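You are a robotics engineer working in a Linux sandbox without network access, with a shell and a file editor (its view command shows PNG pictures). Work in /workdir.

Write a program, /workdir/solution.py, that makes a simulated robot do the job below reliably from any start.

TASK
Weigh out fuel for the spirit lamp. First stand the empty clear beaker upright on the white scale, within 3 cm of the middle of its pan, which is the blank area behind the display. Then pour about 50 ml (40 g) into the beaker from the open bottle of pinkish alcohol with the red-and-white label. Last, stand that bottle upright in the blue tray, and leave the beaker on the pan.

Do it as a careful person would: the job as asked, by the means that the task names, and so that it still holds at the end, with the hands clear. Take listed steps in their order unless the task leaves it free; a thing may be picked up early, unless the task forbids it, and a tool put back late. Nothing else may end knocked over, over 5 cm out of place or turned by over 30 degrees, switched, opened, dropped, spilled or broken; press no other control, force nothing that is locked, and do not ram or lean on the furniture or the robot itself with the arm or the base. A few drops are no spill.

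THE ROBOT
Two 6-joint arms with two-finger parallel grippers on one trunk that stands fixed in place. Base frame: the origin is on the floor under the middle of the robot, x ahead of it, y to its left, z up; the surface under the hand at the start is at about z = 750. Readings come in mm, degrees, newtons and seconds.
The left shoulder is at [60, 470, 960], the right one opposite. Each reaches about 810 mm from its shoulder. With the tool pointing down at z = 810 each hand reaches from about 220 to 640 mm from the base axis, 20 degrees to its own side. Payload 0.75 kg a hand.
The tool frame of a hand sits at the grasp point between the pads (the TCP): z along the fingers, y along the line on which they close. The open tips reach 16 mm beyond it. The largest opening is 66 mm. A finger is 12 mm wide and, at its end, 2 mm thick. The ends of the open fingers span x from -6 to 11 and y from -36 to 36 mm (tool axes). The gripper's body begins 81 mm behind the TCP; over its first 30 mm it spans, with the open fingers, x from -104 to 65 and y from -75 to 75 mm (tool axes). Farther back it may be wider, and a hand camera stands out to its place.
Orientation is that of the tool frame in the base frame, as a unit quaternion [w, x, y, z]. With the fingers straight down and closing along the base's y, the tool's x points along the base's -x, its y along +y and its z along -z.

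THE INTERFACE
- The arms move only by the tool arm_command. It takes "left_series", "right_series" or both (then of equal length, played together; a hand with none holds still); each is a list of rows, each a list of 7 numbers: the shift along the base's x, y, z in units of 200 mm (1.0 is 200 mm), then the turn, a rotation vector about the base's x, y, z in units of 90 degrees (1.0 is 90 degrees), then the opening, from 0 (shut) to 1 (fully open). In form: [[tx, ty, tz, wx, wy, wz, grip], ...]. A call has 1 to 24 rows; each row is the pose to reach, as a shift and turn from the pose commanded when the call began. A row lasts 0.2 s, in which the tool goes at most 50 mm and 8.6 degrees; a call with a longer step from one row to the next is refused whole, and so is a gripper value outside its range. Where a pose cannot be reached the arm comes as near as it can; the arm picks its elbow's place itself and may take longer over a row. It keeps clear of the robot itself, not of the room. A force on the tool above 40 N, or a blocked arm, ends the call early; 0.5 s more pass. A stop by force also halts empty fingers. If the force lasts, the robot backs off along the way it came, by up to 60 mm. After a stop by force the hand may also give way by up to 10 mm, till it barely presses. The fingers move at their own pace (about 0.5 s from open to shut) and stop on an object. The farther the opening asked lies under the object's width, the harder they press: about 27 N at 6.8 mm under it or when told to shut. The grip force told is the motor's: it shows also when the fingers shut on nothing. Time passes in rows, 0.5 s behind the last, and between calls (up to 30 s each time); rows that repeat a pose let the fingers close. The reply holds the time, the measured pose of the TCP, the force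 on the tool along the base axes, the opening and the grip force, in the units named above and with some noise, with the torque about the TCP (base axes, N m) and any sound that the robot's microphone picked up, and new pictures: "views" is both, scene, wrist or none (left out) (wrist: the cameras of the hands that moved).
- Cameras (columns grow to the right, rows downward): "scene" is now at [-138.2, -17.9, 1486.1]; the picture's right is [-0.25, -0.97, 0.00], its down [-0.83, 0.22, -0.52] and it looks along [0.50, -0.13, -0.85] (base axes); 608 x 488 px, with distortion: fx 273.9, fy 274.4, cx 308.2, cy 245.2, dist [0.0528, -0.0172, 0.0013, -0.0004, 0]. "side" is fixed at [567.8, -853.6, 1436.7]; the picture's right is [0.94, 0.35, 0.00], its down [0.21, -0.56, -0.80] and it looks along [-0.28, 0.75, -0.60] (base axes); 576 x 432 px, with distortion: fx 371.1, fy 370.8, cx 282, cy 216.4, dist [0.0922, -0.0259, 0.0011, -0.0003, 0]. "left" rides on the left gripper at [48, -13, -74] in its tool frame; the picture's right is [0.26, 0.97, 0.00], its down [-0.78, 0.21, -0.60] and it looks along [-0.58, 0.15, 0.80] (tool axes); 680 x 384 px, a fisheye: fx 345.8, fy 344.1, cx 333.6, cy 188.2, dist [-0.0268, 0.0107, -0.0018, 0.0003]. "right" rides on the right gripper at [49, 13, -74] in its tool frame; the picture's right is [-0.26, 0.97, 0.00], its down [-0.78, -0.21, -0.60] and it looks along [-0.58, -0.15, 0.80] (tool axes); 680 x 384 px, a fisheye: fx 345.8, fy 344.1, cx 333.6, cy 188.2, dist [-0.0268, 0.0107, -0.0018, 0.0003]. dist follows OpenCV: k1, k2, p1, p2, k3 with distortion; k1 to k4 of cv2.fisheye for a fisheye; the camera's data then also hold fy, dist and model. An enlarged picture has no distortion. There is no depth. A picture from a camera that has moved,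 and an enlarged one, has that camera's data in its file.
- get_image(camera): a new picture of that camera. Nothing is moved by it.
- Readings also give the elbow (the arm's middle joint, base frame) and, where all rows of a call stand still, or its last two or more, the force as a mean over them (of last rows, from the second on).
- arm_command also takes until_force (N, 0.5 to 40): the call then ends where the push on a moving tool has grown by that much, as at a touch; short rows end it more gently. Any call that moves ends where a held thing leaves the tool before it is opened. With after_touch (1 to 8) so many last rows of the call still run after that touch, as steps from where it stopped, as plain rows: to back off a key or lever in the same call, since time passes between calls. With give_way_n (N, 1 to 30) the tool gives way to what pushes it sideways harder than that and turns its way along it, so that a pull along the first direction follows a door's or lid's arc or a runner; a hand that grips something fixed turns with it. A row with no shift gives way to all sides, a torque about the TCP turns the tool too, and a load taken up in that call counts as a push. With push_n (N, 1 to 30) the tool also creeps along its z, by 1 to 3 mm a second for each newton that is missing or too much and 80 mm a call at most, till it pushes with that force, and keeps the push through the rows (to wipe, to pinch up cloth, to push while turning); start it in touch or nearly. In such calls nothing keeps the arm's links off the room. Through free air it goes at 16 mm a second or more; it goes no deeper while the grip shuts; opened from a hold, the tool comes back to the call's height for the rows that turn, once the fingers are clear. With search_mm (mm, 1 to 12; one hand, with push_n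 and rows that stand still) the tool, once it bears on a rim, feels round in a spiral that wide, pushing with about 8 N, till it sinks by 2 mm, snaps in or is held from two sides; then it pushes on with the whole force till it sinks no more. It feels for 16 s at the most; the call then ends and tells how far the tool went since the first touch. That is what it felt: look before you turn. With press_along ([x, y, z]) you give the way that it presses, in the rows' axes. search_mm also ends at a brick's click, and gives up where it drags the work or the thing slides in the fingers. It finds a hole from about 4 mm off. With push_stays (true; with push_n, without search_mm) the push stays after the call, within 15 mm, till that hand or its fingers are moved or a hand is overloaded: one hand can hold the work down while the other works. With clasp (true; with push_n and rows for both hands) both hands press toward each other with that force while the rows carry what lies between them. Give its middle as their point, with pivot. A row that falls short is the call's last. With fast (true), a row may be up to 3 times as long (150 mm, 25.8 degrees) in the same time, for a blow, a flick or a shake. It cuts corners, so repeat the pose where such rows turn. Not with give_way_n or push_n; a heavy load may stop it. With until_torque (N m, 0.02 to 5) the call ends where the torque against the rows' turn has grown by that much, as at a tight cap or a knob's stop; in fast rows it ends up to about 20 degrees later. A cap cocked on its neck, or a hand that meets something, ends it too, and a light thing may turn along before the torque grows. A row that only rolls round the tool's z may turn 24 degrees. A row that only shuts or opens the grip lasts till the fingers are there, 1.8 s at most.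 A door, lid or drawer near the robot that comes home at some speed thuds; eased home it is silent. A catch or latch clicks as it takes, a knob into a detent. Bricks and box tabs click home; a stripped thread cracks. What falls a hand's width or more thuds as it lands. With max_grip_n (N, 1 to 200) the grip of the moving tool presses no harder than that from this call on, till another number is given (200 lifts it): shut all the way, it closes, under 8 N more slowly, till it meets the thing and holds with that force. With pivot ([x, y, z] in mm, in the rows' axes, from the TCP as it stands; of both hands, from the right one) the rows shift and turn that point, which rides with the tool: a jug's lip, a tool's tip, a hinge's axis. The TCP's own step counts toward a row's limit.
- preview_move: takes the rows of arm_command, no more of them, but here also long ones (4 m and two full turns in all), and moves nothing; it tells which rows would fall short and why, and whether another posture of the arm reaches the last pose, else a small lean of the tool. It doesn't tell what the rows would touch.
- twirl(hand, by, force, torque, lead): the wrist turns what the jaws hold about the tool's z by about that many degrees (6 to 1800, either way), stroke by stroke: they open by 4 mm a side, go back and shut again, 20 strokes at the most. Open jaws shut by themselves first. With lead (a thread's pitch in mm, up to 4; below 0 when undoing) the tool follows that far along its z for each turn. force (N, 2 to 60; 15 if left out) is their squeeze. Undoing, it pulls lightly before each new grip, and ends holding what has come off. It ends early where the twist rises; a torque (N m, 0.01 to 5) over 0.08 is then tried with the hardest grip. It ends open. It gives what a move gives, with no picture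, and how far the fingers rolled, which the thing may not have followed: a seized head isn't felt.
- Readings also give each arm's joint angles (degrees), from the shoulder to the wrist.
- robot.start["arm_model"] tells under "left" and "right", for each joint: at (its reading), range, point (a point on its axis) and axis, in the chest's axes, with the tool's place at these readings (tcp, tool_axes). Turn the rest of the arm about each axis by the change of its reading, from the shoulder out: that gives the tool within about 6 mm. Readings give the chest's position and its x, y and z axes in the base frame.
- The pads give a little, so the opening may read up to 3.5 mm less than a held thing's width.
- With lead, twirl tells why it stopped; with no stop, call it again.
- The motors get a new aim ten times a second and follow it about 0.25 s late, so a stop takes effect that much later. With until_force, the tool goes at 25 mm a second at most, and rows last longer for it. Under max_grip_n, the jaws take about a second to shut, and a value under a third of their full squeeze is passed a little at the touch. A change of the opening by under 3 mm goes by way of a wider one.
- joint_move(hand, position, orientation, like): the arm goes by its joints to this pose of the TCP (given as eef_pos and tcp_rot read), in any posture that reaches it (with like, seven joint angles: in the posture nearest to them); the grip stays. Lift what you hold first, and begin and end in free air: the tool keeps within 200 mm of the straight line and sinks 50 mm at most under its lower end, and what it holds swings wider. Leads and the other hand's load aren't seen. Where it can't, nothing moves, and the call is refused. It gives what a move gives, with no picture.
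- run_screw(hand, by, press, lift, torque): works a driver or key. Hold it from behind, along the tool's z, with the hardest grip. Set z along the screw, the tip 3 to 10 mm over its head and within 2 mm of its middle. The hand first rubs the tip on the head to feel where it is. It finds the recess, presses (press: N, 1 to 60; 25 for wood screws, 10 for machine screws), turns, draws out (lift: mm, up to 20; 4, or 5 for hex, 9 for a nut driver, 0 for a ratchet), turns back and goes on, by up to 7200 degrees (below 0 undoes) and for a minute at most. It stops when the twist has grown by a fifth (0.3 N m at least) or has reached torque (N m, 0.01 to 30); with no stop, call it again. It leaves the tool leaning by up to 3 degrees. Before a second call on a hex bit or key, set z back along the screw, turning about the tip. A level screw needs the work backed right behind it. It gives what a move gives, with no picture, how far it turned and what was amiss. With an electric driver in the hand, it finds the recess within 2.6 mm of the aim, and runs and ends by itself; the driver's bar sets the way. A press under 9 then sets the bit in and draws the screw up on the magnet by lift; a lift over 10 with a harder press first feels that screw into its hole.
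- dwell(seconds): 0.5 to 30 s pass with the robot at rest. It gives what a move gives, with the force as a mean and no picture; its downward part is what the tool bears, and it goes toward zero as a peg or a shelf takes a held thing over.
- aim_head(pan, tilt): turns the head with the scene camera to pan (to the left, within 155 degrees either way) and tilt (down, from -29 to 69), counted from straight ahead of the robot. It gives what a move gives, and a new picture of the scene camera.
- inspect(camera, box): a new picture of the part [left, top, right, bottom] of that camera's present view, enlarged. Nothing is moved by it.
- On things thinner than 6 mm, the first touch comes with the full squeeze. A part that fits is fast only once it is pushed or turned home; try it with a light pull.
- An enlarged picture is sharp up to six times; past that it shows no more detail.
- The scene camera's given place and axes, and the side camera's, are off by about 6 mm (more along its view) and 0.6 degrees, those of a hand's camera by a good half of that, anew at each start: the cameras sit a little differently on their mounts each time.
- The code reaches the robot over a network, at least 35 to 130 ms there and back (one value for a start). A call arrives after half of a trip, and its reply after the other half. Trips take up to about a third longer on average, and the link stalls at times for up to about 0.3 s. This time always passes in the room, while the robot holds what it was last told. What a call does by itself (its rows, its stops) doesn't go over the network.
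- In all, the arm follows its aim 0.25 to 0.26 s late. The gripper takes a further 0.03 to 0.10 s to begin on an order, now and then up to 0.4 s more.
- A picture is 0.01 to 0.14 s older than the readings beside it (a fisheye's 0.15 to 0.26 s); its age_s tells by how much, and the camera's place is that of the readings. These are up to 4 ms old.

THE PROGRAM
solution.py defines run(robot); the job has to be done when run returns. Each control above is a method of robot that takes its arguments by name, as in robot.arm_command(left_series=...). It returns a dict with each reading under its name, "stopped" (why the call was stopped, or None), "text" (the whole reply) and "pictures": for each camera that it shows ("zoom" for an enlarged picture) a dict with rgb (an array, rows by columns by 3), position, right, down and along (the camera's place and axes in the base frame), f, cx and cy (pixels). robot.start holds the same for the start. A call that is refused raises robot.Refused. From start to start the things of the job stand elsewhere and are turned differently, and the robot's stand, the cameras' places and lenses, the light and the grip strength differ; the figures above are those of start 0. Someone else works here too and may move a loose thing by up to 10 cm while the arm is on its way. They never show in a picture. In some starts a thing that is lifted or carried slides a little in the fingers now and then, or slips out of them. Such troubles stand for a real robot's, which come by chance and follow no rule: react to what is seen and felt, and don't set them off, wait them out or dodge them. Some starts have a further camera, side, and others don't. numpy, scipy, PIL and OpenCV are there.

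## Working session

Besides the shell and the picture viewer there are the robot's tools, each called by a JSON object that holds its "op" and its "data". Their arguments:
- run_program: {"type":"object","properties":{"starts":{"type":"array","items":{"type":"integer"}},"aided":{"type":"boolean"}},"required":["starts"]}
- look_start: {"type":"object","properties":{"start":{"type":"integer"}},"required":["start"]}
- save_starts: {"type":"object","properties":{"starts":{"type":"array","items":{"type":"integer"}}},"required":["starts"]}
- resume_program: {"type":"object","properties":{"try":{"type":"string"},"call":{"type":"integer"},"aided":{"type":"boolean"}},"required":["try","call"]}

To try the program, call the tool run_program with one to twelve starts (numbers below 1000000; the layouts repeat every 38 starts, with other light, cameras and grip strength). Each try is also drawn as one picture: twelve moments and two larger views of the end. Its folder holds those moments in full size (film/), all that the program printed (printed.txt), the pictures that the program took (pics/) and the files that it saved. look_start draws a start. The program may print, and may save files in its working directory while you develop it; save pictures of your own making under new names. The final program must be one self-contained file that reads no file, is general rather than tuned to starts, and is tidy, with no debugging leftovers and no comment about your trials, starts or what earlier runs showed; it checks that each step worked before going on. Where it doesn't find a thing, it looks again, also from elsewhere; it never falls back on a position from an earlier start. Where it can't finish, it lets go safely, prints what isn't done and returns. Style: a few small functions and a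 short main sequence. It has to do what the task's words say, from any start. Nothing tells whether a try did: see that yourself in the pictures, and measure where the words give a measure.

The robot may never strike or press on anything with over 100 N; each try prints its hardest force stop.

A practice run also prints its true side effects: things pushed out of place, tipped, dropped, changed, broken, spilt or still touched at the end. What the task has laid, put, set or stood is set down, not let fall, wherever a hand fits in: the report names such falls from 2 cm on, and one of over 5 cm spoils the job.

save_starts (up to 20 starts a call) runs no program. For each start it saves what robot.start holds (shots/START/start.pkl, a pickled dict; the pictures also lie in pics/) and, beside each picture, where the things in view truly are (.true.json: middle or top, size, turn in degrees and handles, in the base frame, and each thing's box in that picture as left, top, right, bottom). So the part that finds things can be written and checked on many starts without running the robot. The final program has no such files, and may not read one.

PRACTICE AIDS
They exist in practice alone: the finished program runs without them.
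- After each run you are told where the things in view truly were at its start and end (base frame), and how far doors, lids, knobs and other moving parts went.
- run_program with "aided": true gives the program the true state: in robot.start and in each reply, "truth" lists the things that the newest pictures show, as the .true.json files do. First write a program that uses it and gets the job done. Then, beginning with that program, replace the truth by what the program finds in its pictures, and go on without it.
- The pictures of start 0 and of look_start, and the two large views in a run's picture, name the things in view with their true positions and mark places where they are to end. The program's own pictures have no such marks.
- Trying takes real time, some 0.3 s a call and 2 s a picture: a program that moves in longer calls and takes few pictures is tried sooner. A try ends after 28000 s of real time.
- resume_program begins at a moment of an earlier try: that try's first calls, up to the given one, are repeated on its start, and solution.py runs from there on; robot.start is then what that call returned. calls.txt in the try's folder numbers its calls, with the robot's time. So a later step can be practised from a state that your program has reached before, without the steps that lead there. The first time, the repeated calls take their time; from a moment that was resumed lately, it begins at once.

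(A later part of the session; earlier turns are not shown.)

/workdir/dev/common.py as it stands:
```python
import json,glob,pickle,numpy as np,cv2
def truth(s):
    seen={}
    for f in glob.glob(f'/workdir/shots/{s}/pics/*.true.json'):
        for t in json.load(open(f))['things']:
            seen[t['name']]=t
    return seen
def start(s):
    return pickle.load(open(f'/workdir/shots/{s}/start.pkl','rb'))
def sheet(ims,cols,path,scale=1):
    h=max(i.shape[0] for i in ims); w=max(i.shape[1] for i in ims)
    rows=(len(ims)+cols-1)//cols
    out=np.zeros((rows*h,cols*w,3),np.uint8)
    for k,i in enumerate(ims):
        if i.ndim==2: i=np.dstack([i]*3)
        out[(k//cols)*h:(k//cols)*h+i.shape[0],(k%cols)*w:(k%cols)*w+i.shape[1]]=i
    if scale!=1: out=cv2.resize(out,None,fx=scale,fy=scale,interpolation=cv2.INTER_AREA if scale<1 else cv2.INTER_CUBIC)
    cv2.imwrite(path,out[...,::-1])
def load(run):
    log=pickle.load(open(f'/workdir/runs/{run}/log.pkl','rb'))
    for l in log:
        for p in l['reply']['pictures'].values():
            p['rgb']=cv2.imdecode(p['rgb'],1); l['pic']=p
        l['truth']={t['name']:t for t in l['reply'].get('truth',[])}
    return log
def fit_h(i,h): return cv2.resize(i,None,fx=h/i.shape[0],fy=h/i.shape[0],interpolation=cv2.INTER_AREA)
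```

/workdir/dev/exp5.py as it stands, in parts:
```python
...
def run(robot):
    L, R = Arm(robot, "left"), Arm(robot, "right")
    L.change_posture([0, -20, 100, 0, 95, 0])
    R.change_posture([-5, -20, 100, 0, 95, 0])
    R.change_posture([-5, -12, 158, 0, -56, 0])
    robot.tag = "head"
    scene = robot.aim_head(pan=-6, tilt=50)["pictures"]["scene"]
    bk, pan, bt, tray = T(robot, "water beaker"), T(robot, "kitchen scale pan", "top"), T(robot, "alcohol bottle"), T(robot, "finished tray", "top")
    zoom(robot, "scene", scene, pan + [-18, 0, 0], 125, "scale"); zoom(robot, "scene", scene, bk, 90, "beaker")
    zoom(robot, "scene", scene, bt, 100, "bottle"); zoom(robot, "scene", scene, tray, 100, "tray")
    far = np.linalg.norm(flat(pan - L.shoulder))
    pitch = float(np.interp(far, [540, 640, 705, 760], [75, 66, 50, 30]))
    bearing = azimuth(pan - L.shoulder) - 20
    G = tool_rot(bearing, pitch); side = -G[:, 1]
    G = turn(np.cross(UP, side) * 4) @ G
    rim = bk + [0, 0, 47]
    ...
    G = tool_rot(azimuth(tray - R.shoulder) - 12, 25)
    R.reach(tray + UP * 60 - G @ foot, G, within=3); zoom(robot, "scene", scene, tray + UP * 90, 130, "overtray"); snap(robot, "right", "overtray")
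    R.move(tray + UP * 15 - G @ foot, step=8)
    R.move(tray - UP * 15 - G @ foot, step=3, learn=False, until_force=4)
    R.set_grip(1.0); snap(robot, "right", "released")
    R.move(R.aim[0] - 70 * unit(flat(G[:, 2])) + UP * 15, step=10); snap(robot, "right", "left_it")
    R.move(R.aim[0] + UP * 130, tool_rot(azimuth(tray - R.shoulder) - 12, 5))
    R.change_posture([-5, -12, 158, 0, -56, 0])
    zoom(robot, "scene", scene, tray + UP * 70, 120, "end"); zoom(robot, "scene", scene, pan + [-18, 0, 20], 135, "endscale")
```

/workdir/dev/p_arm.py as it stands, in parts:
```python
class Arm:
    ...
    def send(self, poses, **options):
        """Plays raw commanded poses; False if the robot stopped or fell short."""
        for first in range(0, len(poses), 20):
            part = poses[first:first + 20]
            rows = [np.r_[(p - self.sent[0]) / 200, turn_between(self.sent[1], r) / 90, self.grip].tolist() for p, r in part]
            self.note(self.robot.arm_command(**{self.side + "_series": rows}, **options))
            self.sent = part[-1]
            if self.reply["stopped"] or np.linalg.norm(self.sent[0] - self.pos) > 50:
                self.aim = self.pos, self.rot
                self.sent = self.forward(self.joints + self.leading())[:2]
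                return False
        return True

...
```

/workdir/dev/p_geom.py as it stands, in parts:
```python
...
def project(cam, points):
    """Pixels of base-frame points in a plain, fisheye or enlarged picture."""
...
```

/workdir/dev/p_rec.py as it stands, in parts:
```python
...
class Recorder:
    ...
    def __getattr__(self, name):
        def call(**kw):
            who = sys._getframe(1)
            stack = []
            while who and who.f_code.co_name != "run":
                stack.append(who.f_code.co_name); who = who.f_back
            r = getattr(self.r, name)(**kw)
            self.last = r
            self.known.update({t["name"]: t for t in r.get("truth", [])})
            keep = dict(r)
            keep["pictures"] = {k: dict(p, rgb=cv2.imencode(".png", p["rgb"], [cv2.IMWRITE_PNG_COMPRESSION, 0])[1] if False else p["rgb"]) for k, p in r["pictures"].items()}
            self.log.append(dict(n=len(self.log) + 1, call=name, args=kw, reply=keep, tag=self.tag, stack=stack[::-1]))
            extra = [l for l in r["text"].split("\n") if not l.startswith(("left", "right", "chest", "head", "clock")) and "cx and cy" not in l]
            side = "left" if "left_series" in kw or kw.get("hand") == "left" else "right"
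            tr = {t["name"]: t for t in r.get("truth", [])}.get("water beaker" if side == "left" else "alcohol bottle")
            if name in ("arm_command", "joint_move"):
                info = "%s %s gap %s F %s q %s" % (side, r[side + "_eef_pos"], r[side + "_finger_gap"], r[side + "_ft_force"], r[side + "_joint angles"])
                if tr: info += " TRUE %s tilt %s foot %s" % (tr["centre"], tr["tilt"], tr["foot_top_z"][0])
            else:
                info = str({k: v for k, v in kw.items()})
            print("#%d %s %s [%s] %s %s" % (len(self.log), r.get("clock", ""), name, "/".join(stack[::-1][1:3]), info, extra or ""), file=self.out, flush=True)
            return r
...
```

View /workdir/pics/007_start2.png

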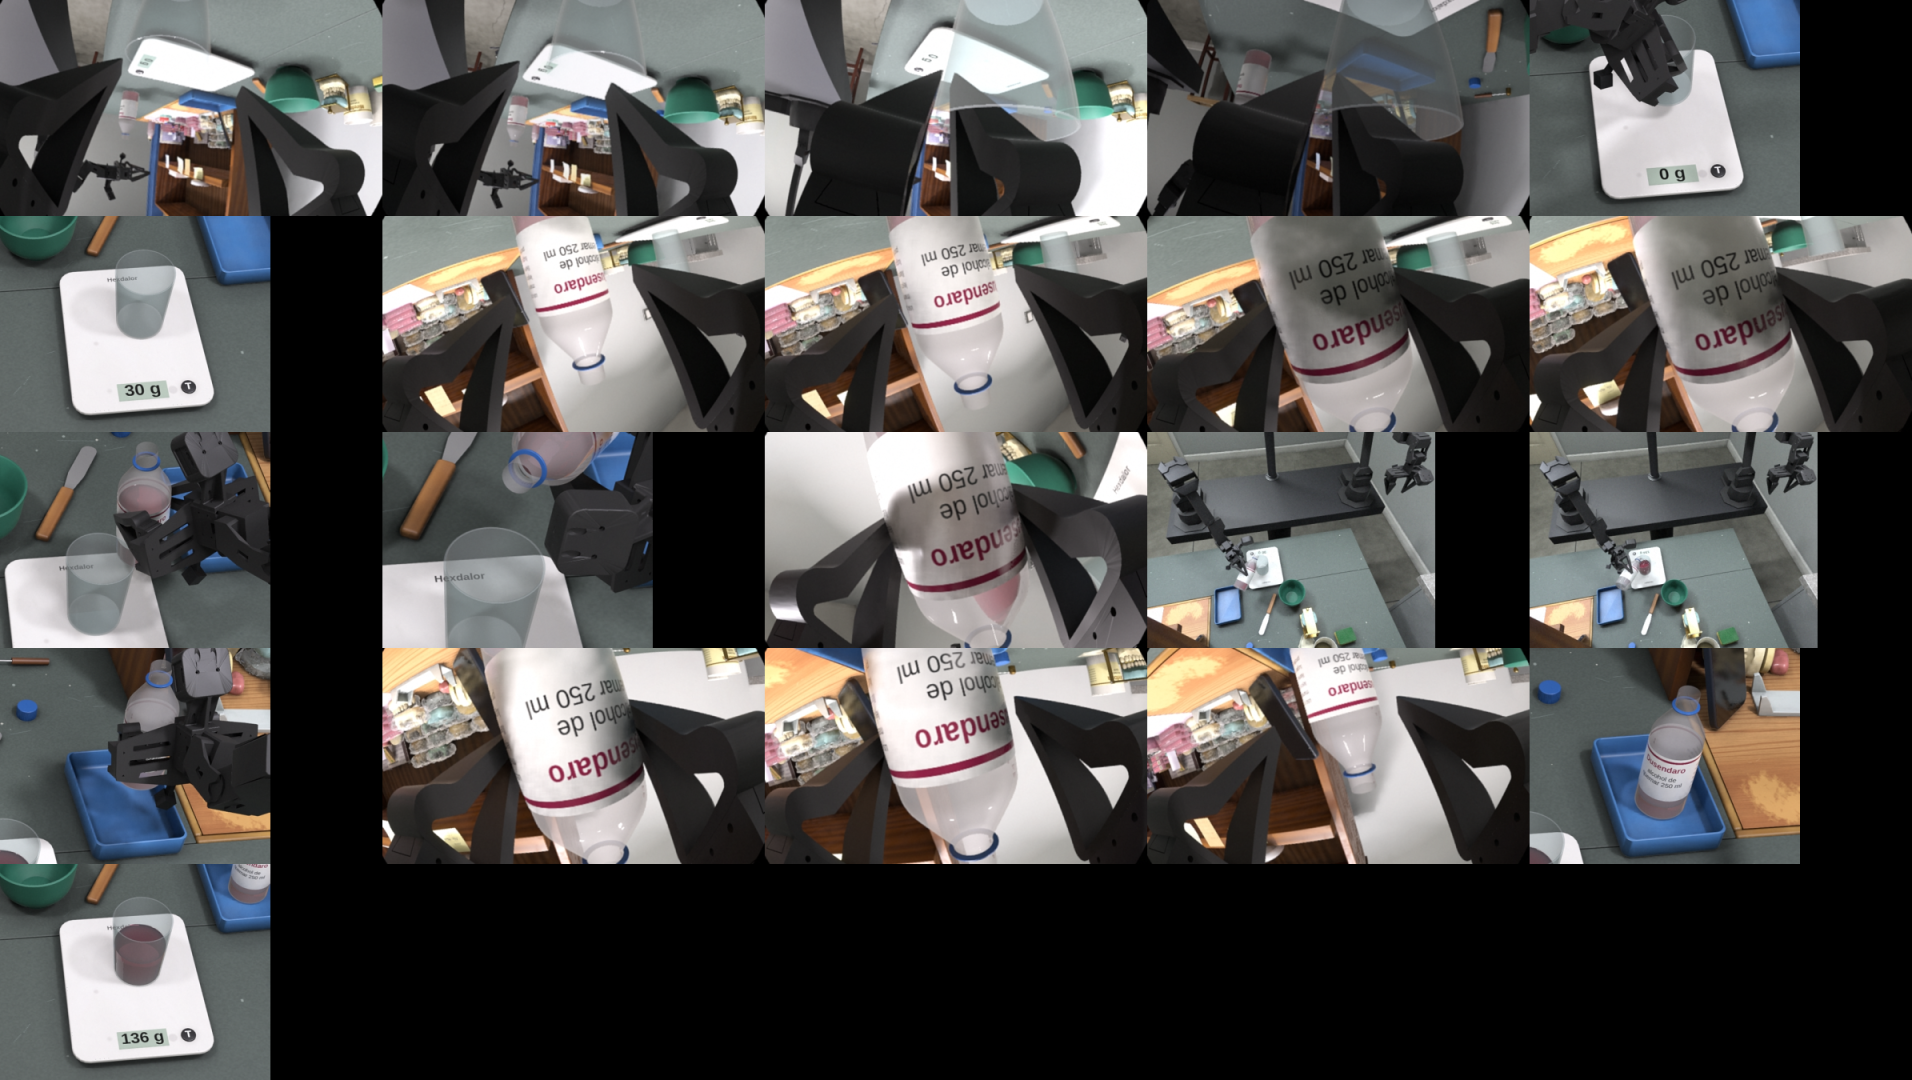

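```bash
cd /workdir/dev; cat > t_disp.py <<'EOF'
from common import *
exec(open('p_geom.py').read())
ims=[]
for r in ('007_start2','007_start14'):
    log=load(r); clock=0
    for l in log:
        clock=l['reply'].get('clock',clock)
        if 'pic' in l and l['tag'] in ('pour','after','endscale','scale'):
            pan=np.array(l['truth']['kitchen scale pan']['top'])
            gx,gy=np.meshgrid(np.arange(60,-60,-.5),np.arange(-70,-135,-.5))
            P=np.dstack([pan[0]+gy,pan[1]+gx,0*gx+768]); uv=project(l['pic'],P).astype('f4')
            im=cv2.remap(l['pic']['rgb'],uv[...,0],uv[...,1],cv2.INTER_LINEAR)
            cv2.putText(im,'%.1f t%s'%(clock,l['truth'].get('alcohol bottle',{}).get('tilt')),(2,14),0,.55,(255,0,0),2)
            ims.append(im)
sheet(ims,9,'/workdir/pics/z.png',0.7)
log=load('007_start2')
sheet([l['pic']['rgb'] for l in log if 'pic' in l and l['tag']=='pour'][1:12:2],6,'/workdir/pics/z2.png',0.5)
EOF
python3 t_disp.py; cd ..; grep -e "read tilt" runs/007_start14/trace.txt | awk '{printf "%.1f:%.1f ", $2,$5}'; echo; grep -e "read tilt" runs/007_start2/trace.txt | awk '{printf "%.1f:%.1f ", $2,$5}'; echo; grep -v -e inspect -e "read tilt" -e get_image runs/007_start14/trace.txt | sed -e 's/arm_command//' -e 's/, / /g' -e 's/\.0 / /g' -e 's/F \[[^]]*\]//'| awk '(NR>8 && NR<14)' | cut -c1-200
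```

```text
86.7:81.5 87.4:82.0 88.1:82.6 88.8:83.3 89.5:83.8 90.2:84.6 90.9:85.3 91.6:85.9 92.3:86.6 93.0:86.8 93.7:87.4 94.4:88.2 95.1:88.9 95.8:89.5 96.5:89.8 97.2:90.7 97.9:91.4 98.6:92.0 99.3:92.3 100.0:92.9 100.7:93.7 
86.7:82.5 87.4:83.4 88.1:84.3 88.8:84.7 89.5:85.5 90.2:85.6 90.9:86.5 91.6:87.3 92.3:87.8 93.0:88.5 93.7:89.3 94.4:89.8 95.1:90.3 95.8:91.1 96.5:91.7 97.2:92.3 97.9:93.2 98.6:93.5 99.3:94.4 100.0:94.6 100.7:95.5 
#13 15.3  [follow/send] left [267.6 291 882.7] gap 50.2  q [38.4 -13.2 0 142.7 5.6 35.2 -31.9] TRUE [305 295 798.0] tilt 0 foot 750 
#15 16.9  [move/follow] left [274.3 281 834.6] gap 50.2  q [39.2 -2.3 0 144 8 23.4 -33.7] TRUE [305 295 798.0] tilt 0 foot 750 
#16 20  [send] left [273.5 280.9 832.8] gap 4  q [39.3 -2 0 144.1 8.2 23.2 -34.3] TRUE [303 291 799.0] tilt 3 foot 749 
#17 21.4  [follow/send] left [276.3 280.7 879.6] gap 4  q [39.1 -10.2 0 140.4 5.2 34.6 -31.0] TRUE [307 293 846.0] tilt 4 foot 795 
#19 23.6  [move/follow] left [386.5 92.3 872.5] gap 4  q [48.8 25.3 0 92.6 1.1 47 -17.9] TRUE [416 102 839.0] tilt 4 foot 788 
```

View /workdir/pics/z.png

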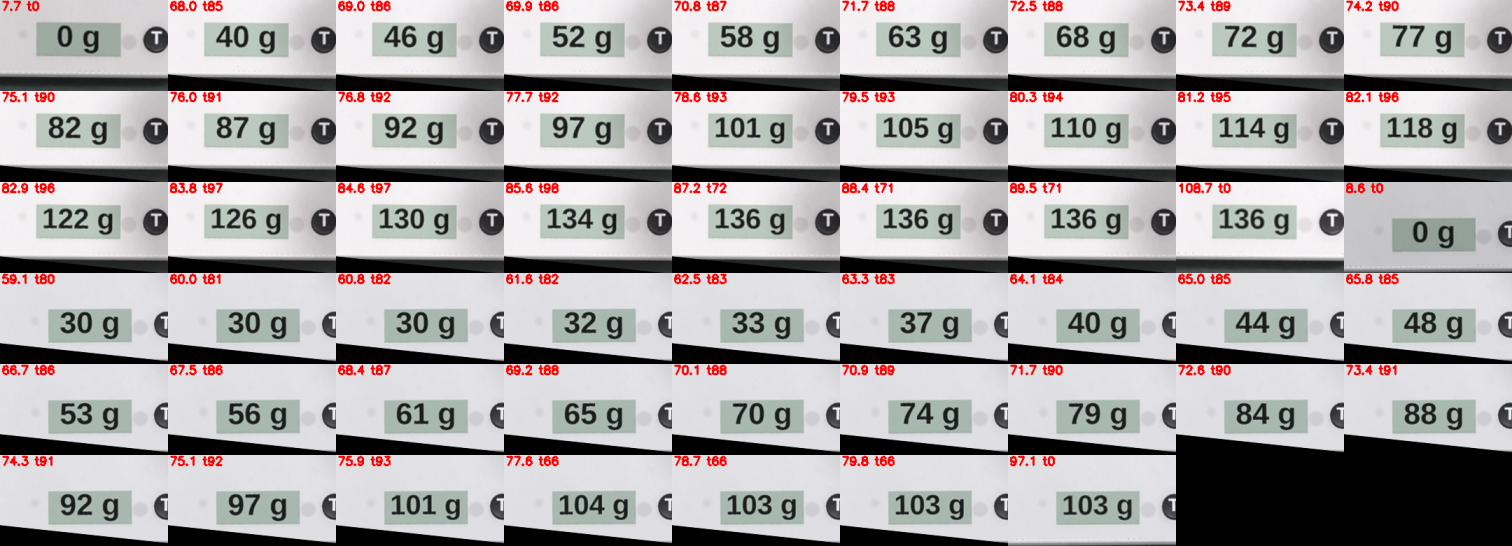

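View /workdir/pics/z2.png

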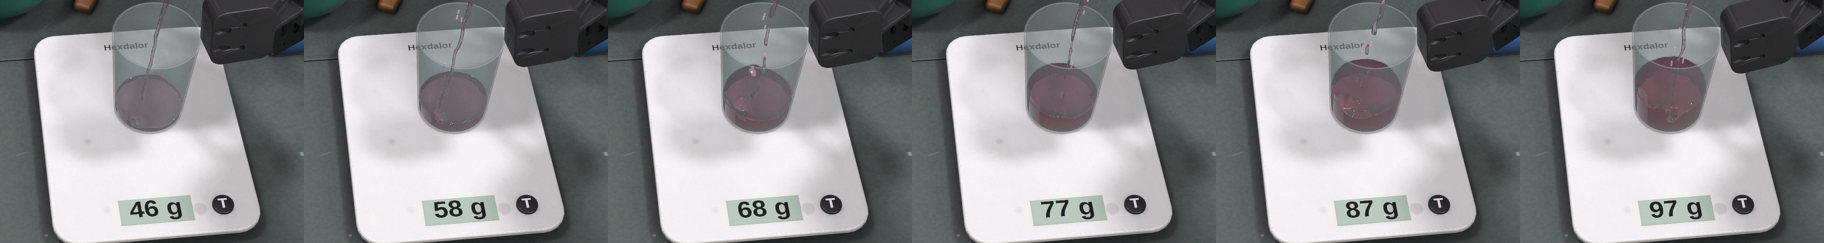

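```bash
cd /workdir/dev; cat > t_v.py <<'EOF'
from common import *
exec(open('p_geom.py').read())
log=load('007_start14')
g={l['tag']:l for l in log if 'pic' in l}
sheet([fit_h(g[t]['pic']['rgb'],384) for t in ('bk_look','bk_near','bk_held','bt_look','bt_near','bt_held','beaker','t75','overtray')],3,'/workdir/pics/z.png',0.85)
EOF
python3 t_v.py
```

```text
(no output)
```

View /workdir/pics/z.png

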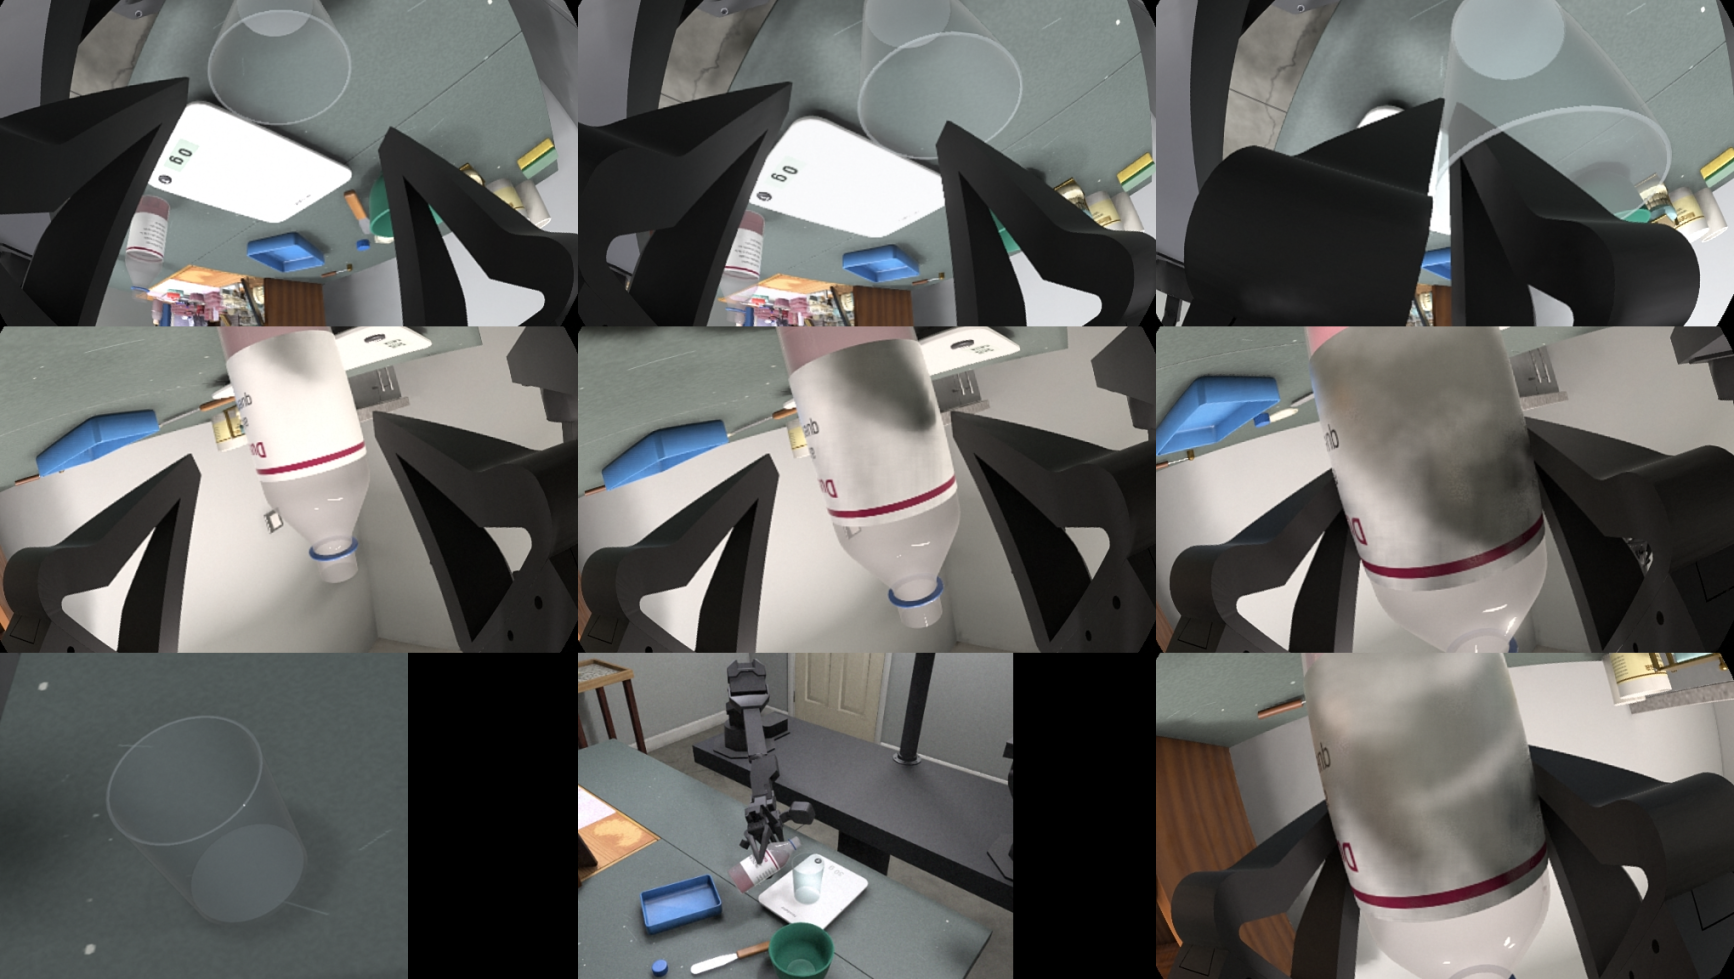

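```bash
cd /workdir/dev && ls -la . ../ ../runs 2>/dev/null | head -100 && cat p_geom.py p_arm.py
```

```text
.:
total 72
drwxr-xr-x 2 agent agent 4096 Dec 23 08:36 .
drwxr-xr-x 7 agent agent 4096 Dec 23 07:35 ..
-rw-r--r-- 1 agent agent 1186 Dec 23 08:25 common.py
-rw-r--r-- 1 agent agent 2234 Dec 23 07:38 exp1.py
-rw-r--r-- 1 agent agent 1564 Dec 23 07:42 exp2.py
-rw-r--r-- 1 agent agent 2364 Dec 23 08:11 exp3.py
-rw-r--r-- 1 agent agent 1471 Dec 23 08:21 exp4.py
-rw-r--r-- 1 agent agent 5334 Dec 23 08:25 exp5.py
-rw-r--r-- 1 agent agent 5124 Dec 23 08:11 exp_base.py
-rw-r--r-- 1 agent agent 2146 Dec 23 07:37 kin.py
-rw-r--r-- 1 agent agent 5834 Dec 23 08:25 p_arm.py
-rw-r--r-- 1 agent agent 1934 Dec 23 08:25 p_geom.py
-rw-r--r-- 1 agent agent 2434 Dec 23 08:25 p_rec.py
-rw-r--r-- 1 agent agent  893 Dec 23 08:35 t_disp.py
-rw-r--r-- 1 agent agent  283 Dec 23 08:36 t_v.py

../:
total 44
drwxr-xr-x  7 agent agent  4096 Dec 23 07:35 .
drwxr-xr-x 22 root  root   4096 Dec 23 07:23 ..
drwxr-xr-x  2 agent agent  4096 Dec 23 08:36 dev
drwxr-xr-x  2 agent agent  4096 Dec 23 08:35 pics
drwxr-xr-x 14 agent agent  4096 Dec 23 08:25 runs
drwxr-xr-x 22 agent agent  4096 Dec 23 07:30 shots
-rw-r--r--  1 agent agent 15536 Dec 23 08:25 solution.py
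drwxr-xr-x  3 agent agent  4096 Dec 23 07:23 start0

../runs:
total 56
drwxr-xr-x 14 agent agent 4096 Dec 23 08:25 .
drwxr-xr-x  7 agent agent 4096 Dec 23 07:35 ..
drwxr-xr-x  4 agent agent 4096 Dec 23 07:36 002_start0
drwxr-xr-x  4 agent agent 4096 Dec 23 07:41 003_start0
drwxr-xr-x  4 agent agent 4096 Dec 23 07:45 004_start0
drwxr-xr-x  4 agent agent 4096 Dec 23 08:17 005_start0
drwxr-xr-x  4 agent agent 4096 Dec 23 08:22 006_start0
drwxr-xr-x  4 agent agent 4096 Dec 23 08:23 006_start13
drwxr-xr-x  4 agent agent 4096 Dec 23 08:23 006_start16
drwxr-xr-x  4 agent agent 4096 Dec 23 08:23 006_start3
drwxr-xr-x  4 agent agent 4096 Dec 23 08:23 006_start5
drwxr-xr-x  4 agent agent 4096 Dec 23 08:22 006_start8
drwxr-xr-x  4 agent agent 4096 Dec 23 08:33 007_start14
drwxr-xr-x  4 agent agent 4096 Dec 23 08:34 007_start2
import cv2
import numpy as np
from scipy import ndimage
from scipy.optimize import least_squares
from scipy.spatial.transform import Rotation

UP = np.array([0.0, 0.0, 1.0])


def turn(degrees):
    """Rotation matrix of a rotation vector in degrees."""
    return Rotation.from_rotvec(np.array(degrees, float), degrees=True).as_matrix()


def turn_between(a, b):
    """Rotation vector in degrees that takes orientation a to b."""
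    return Rotation.from_matrix(b @ a.T).as_rotvec(degrees=True)


def unit(v):
    return v / np.linalg.norm(v, axis=-1, keepdims=True)


def heading(degrees):
    return np.array([np.cos(np.radians(degrees)), np.sin(np.radians(degrees)), 0.0])


def azimuth(v):
    return float(np.degrees(np.arctan2(v[1], v[0])))


def angle(a, b):
    return float(np.degrees(np.arccos(np.clip(unit(a) @ unit(b), -1, 1))))


def flat(v):
    return np.array([v[0], v[1], 0.0])


def tool_rot(bearing, pitch, roll=0.0):
    """Fingers toward `bearing`, `pitch` below level, rolled about their own axis."""
    return turn(UP * bearing) @ turn([0, 90 + pitch, 0]) @ turn(UP * roll)


def project(cam, points):
    """Pixels of base-frame points in a plain, fisheye or enlarged picture."""
    d = np.asarray(points, float) - cam["position"]
    x, y, z = d @ cam["right"], d @ cam["down"], d @ cam["along"]
    k = cam.get("dist")
    if k is None:
        u, v = x / z, y / z
    elif cam["model"] == "fisheye":
        r = np.maximum(np.hypot(x, y), 1e-9)
        a = np.arctan2(r, z)
        s = a * np.polyval([k[3], k[2], k[1], k[0], 1], a * a) / r
        u, v = x * s, y * s
    else:
        x, y = x / z, y / z
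        r2 = x * x + y * y
        s = np.polyval([k[4], k[1], k[0], 1], r2)
        u = x * s + 2 * k[2] * x * y + k[3] * (r2 + 2 * x * x)
        v = y * s + k[2] * (r2 + 2 * y * y) + 2 * k[3] * x * y
    return np.stack([cam["f"] * u + cam["cx"], cam.get("fy", cam["f"]) * v + cam["cy"]], -1)


class Arm:
    """One arm, moved along straight lines with its joints' sag and friction made up for."""

    def __init__(self, robot, side):
        self.robot, self.side = robot, side
        model = robot.start["arm_model"][side]
        chest = np.array(robot.start["chest position"])
        self.used = np.linalg.norm(model["axis"], axis=1) > 0
        self.axes = unit(np.array(model["axis"])[self.used])
        self.points = np.array(model["point"])[self.used] + chest
        self.home = np.array(model["at"])[self.used]
        self.home_pose = np.array(model["tcp"]) + chest, Rotation.from_matrix(np.transpose(model["tool_axes"])).as_matrix()
        self.shoulder = self.points[1]
        # How far each joint's command must lead it, on the way down (row 0) and up (row 1) its range.
        self.lead = np.array([[-0.2, -1.6, -0.9, -0.15, -0.4, -0.2], [0.2, -0.1, 0.1, 0.15, 0.2, 0.2]])
        self.way = np.zeros(6)
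        self.grip = 1.0
        self.note(robot.start)
        self.aim = self.pos, self.rot
        self.sent = self.pos, self.rot

    def forward(self, joints):
        """Tool position, orientation and Jacobian (mm and degrees) at these joint angles."""
        rot, shift, frames = np.eye(3), np.zeros(3), []
        for axis, point, step in zip(self.axes, self.points, turn(self.axes * (joints - self.home)[:, None])):
            frames.append((rot @ axis, rot @ point + shift))
            shift, rot = shift + rot @ (point - step @ point), rot @ step
        pos = rot @ self.home_pose[0] + shift
        axes, points = np.transpose(frames, (1, 0, 2))
        return pos, rot @ self.home_pose[1], np.c_[np.radians(np.cross(axes, pos - points)), axes].T

    def inverse(self, pos, rot, joints):
        """Joint angles for a pose, in the posture nearest to `joints`."""
        for _ in range(30):
            p, r, jac = self.forward(joints)
            miss = np.r_[pos - p, turn_between(r, rot)]
            if np.abs(miss).max() < 0.01:
                break
            step = np.linalg.solve(jac.T @ jac + 1e-3 * np.eye(6), jac.T @ miss)
            joints = joints + step * min(1, 15 / np.abs(step).max())
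        return joints

    def note(self, reply):
        w, x, y, z = reply[self.side + "_tcp_rot"]
        self.pos = np.array(reply[self.side + "_eef_pos"], float)
        self.rot = Rotation.from_quat([x, y, z, w]).as_matrix()
        self.gap = reply[self.side + "_finger_gap"]
        self.joints = self.inverse(self.pos, self.rot, np.array(reply[self.side + "_joint angles"])[self.used])
        self.reply = reply

    def leading(self):
        return self.lead.mean(0) + self.way * np.diff(self.lead, axis=0)[0] / 2

    def send(self, poses, **options):
        """Plays raw commanded poses; False if the robot stopped or fell short."""
        for first in range(0, len(poses), 20):
            part = poses[first:first + 20]
            rows = [np.r_[(p - self.sent[0]) / 200, turn_between(self.sent[1], r) / 90, self.grip].tolist() for p, r in part]
            self.note(self.robot.arm_command(**{self.side + "_series": rows}, **options))
            self.sent = part[-1]
            if self.reply["stopped"] or np.linalg.norm(self.sent[0] - self.pos) > 50:
                self.aim = self.pos, self.rot
                self.sent = self.forward(self.joints + self.leading())[:2]
                return False
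        return True

    def follow(self, poses, learn=True, **options):
        """Takes the tool through poses, one a row, and learns the leads from where it ends."""
        joints, commands, last = self.joints, [], self.sent
        for pose in poses:
            new = self.inverse(*pose, joints)
            self.way = np.clip(self.way + (new - joints) / 0.08, -1, 1)
            joints = new
            command = self.forward(joints + self.leading())[:2]
            commands += line(last, command, 48, 8.2)
            last = command
        self.aim = poses[-1]
        if not self.send(commands, **options):
            return False
        if learn:
            share = np.array([1 - self.way, 1 + self.way]) / 2
            self.lead += 0.8 * share * np.clip(joints - self.joints, -1, 1)
        return True

    def move(self, pos, rot=None, step=30, **options):
        """An eased straight move of about `step` mm a row."""
        return self.follow(line(self.aim, (pos, self.aim[1] if rot is None else rot), step, 5, ease=True), **options)

    def reach(self, pos, rot=None, step=30, within=1.5):
        """A move that is corrected until the readings agree with it."""
        arrived = self.move(pos, rot, step)
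        for _ in range(4):
            if not arrived or np.linalg.norm(pos - self.pos) < within:
                break
            arrived = self.follow([self.aim])
        return arrived

    def change_posture(self, joints):
        pos, rot, _ = self.forward(np.array(joints, float))
        like = np.zeros(len(self.used))
        like[self.used] = joints
        self.note(self.robot.joint_move(hand=self.side, position=pos.tolist(), like=like.tolist(),
                                        orientation=np.roll(Rotation.from_matrix(rot).as_quat(), 1).tolist()))
        self.aim = self.sent = pos, rot

    def set_grip(self, opening, **options):
        self.grip = opening
        self.send([self.sent] * 2, **options)


def line(start, end, step, degrees, ease=False):
    """Poses from `start` (left out) to `end`, on average no farther apart than the given steps."""
    shift, twist = end[0] - start[0], turn_between(start[1], end[1])
    count = int(max(np.linalg.norm(shift) / step, np.linalg.norm(twist) / degrees)) + 1
    parts = np.arange(1, count + 1) / count
    if ease:
        parts = parts * parts * (3 - 2 * parts)
    return [(start[0] + s * shift, turn(s * twist) @ start[1]) for s in parts]
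```

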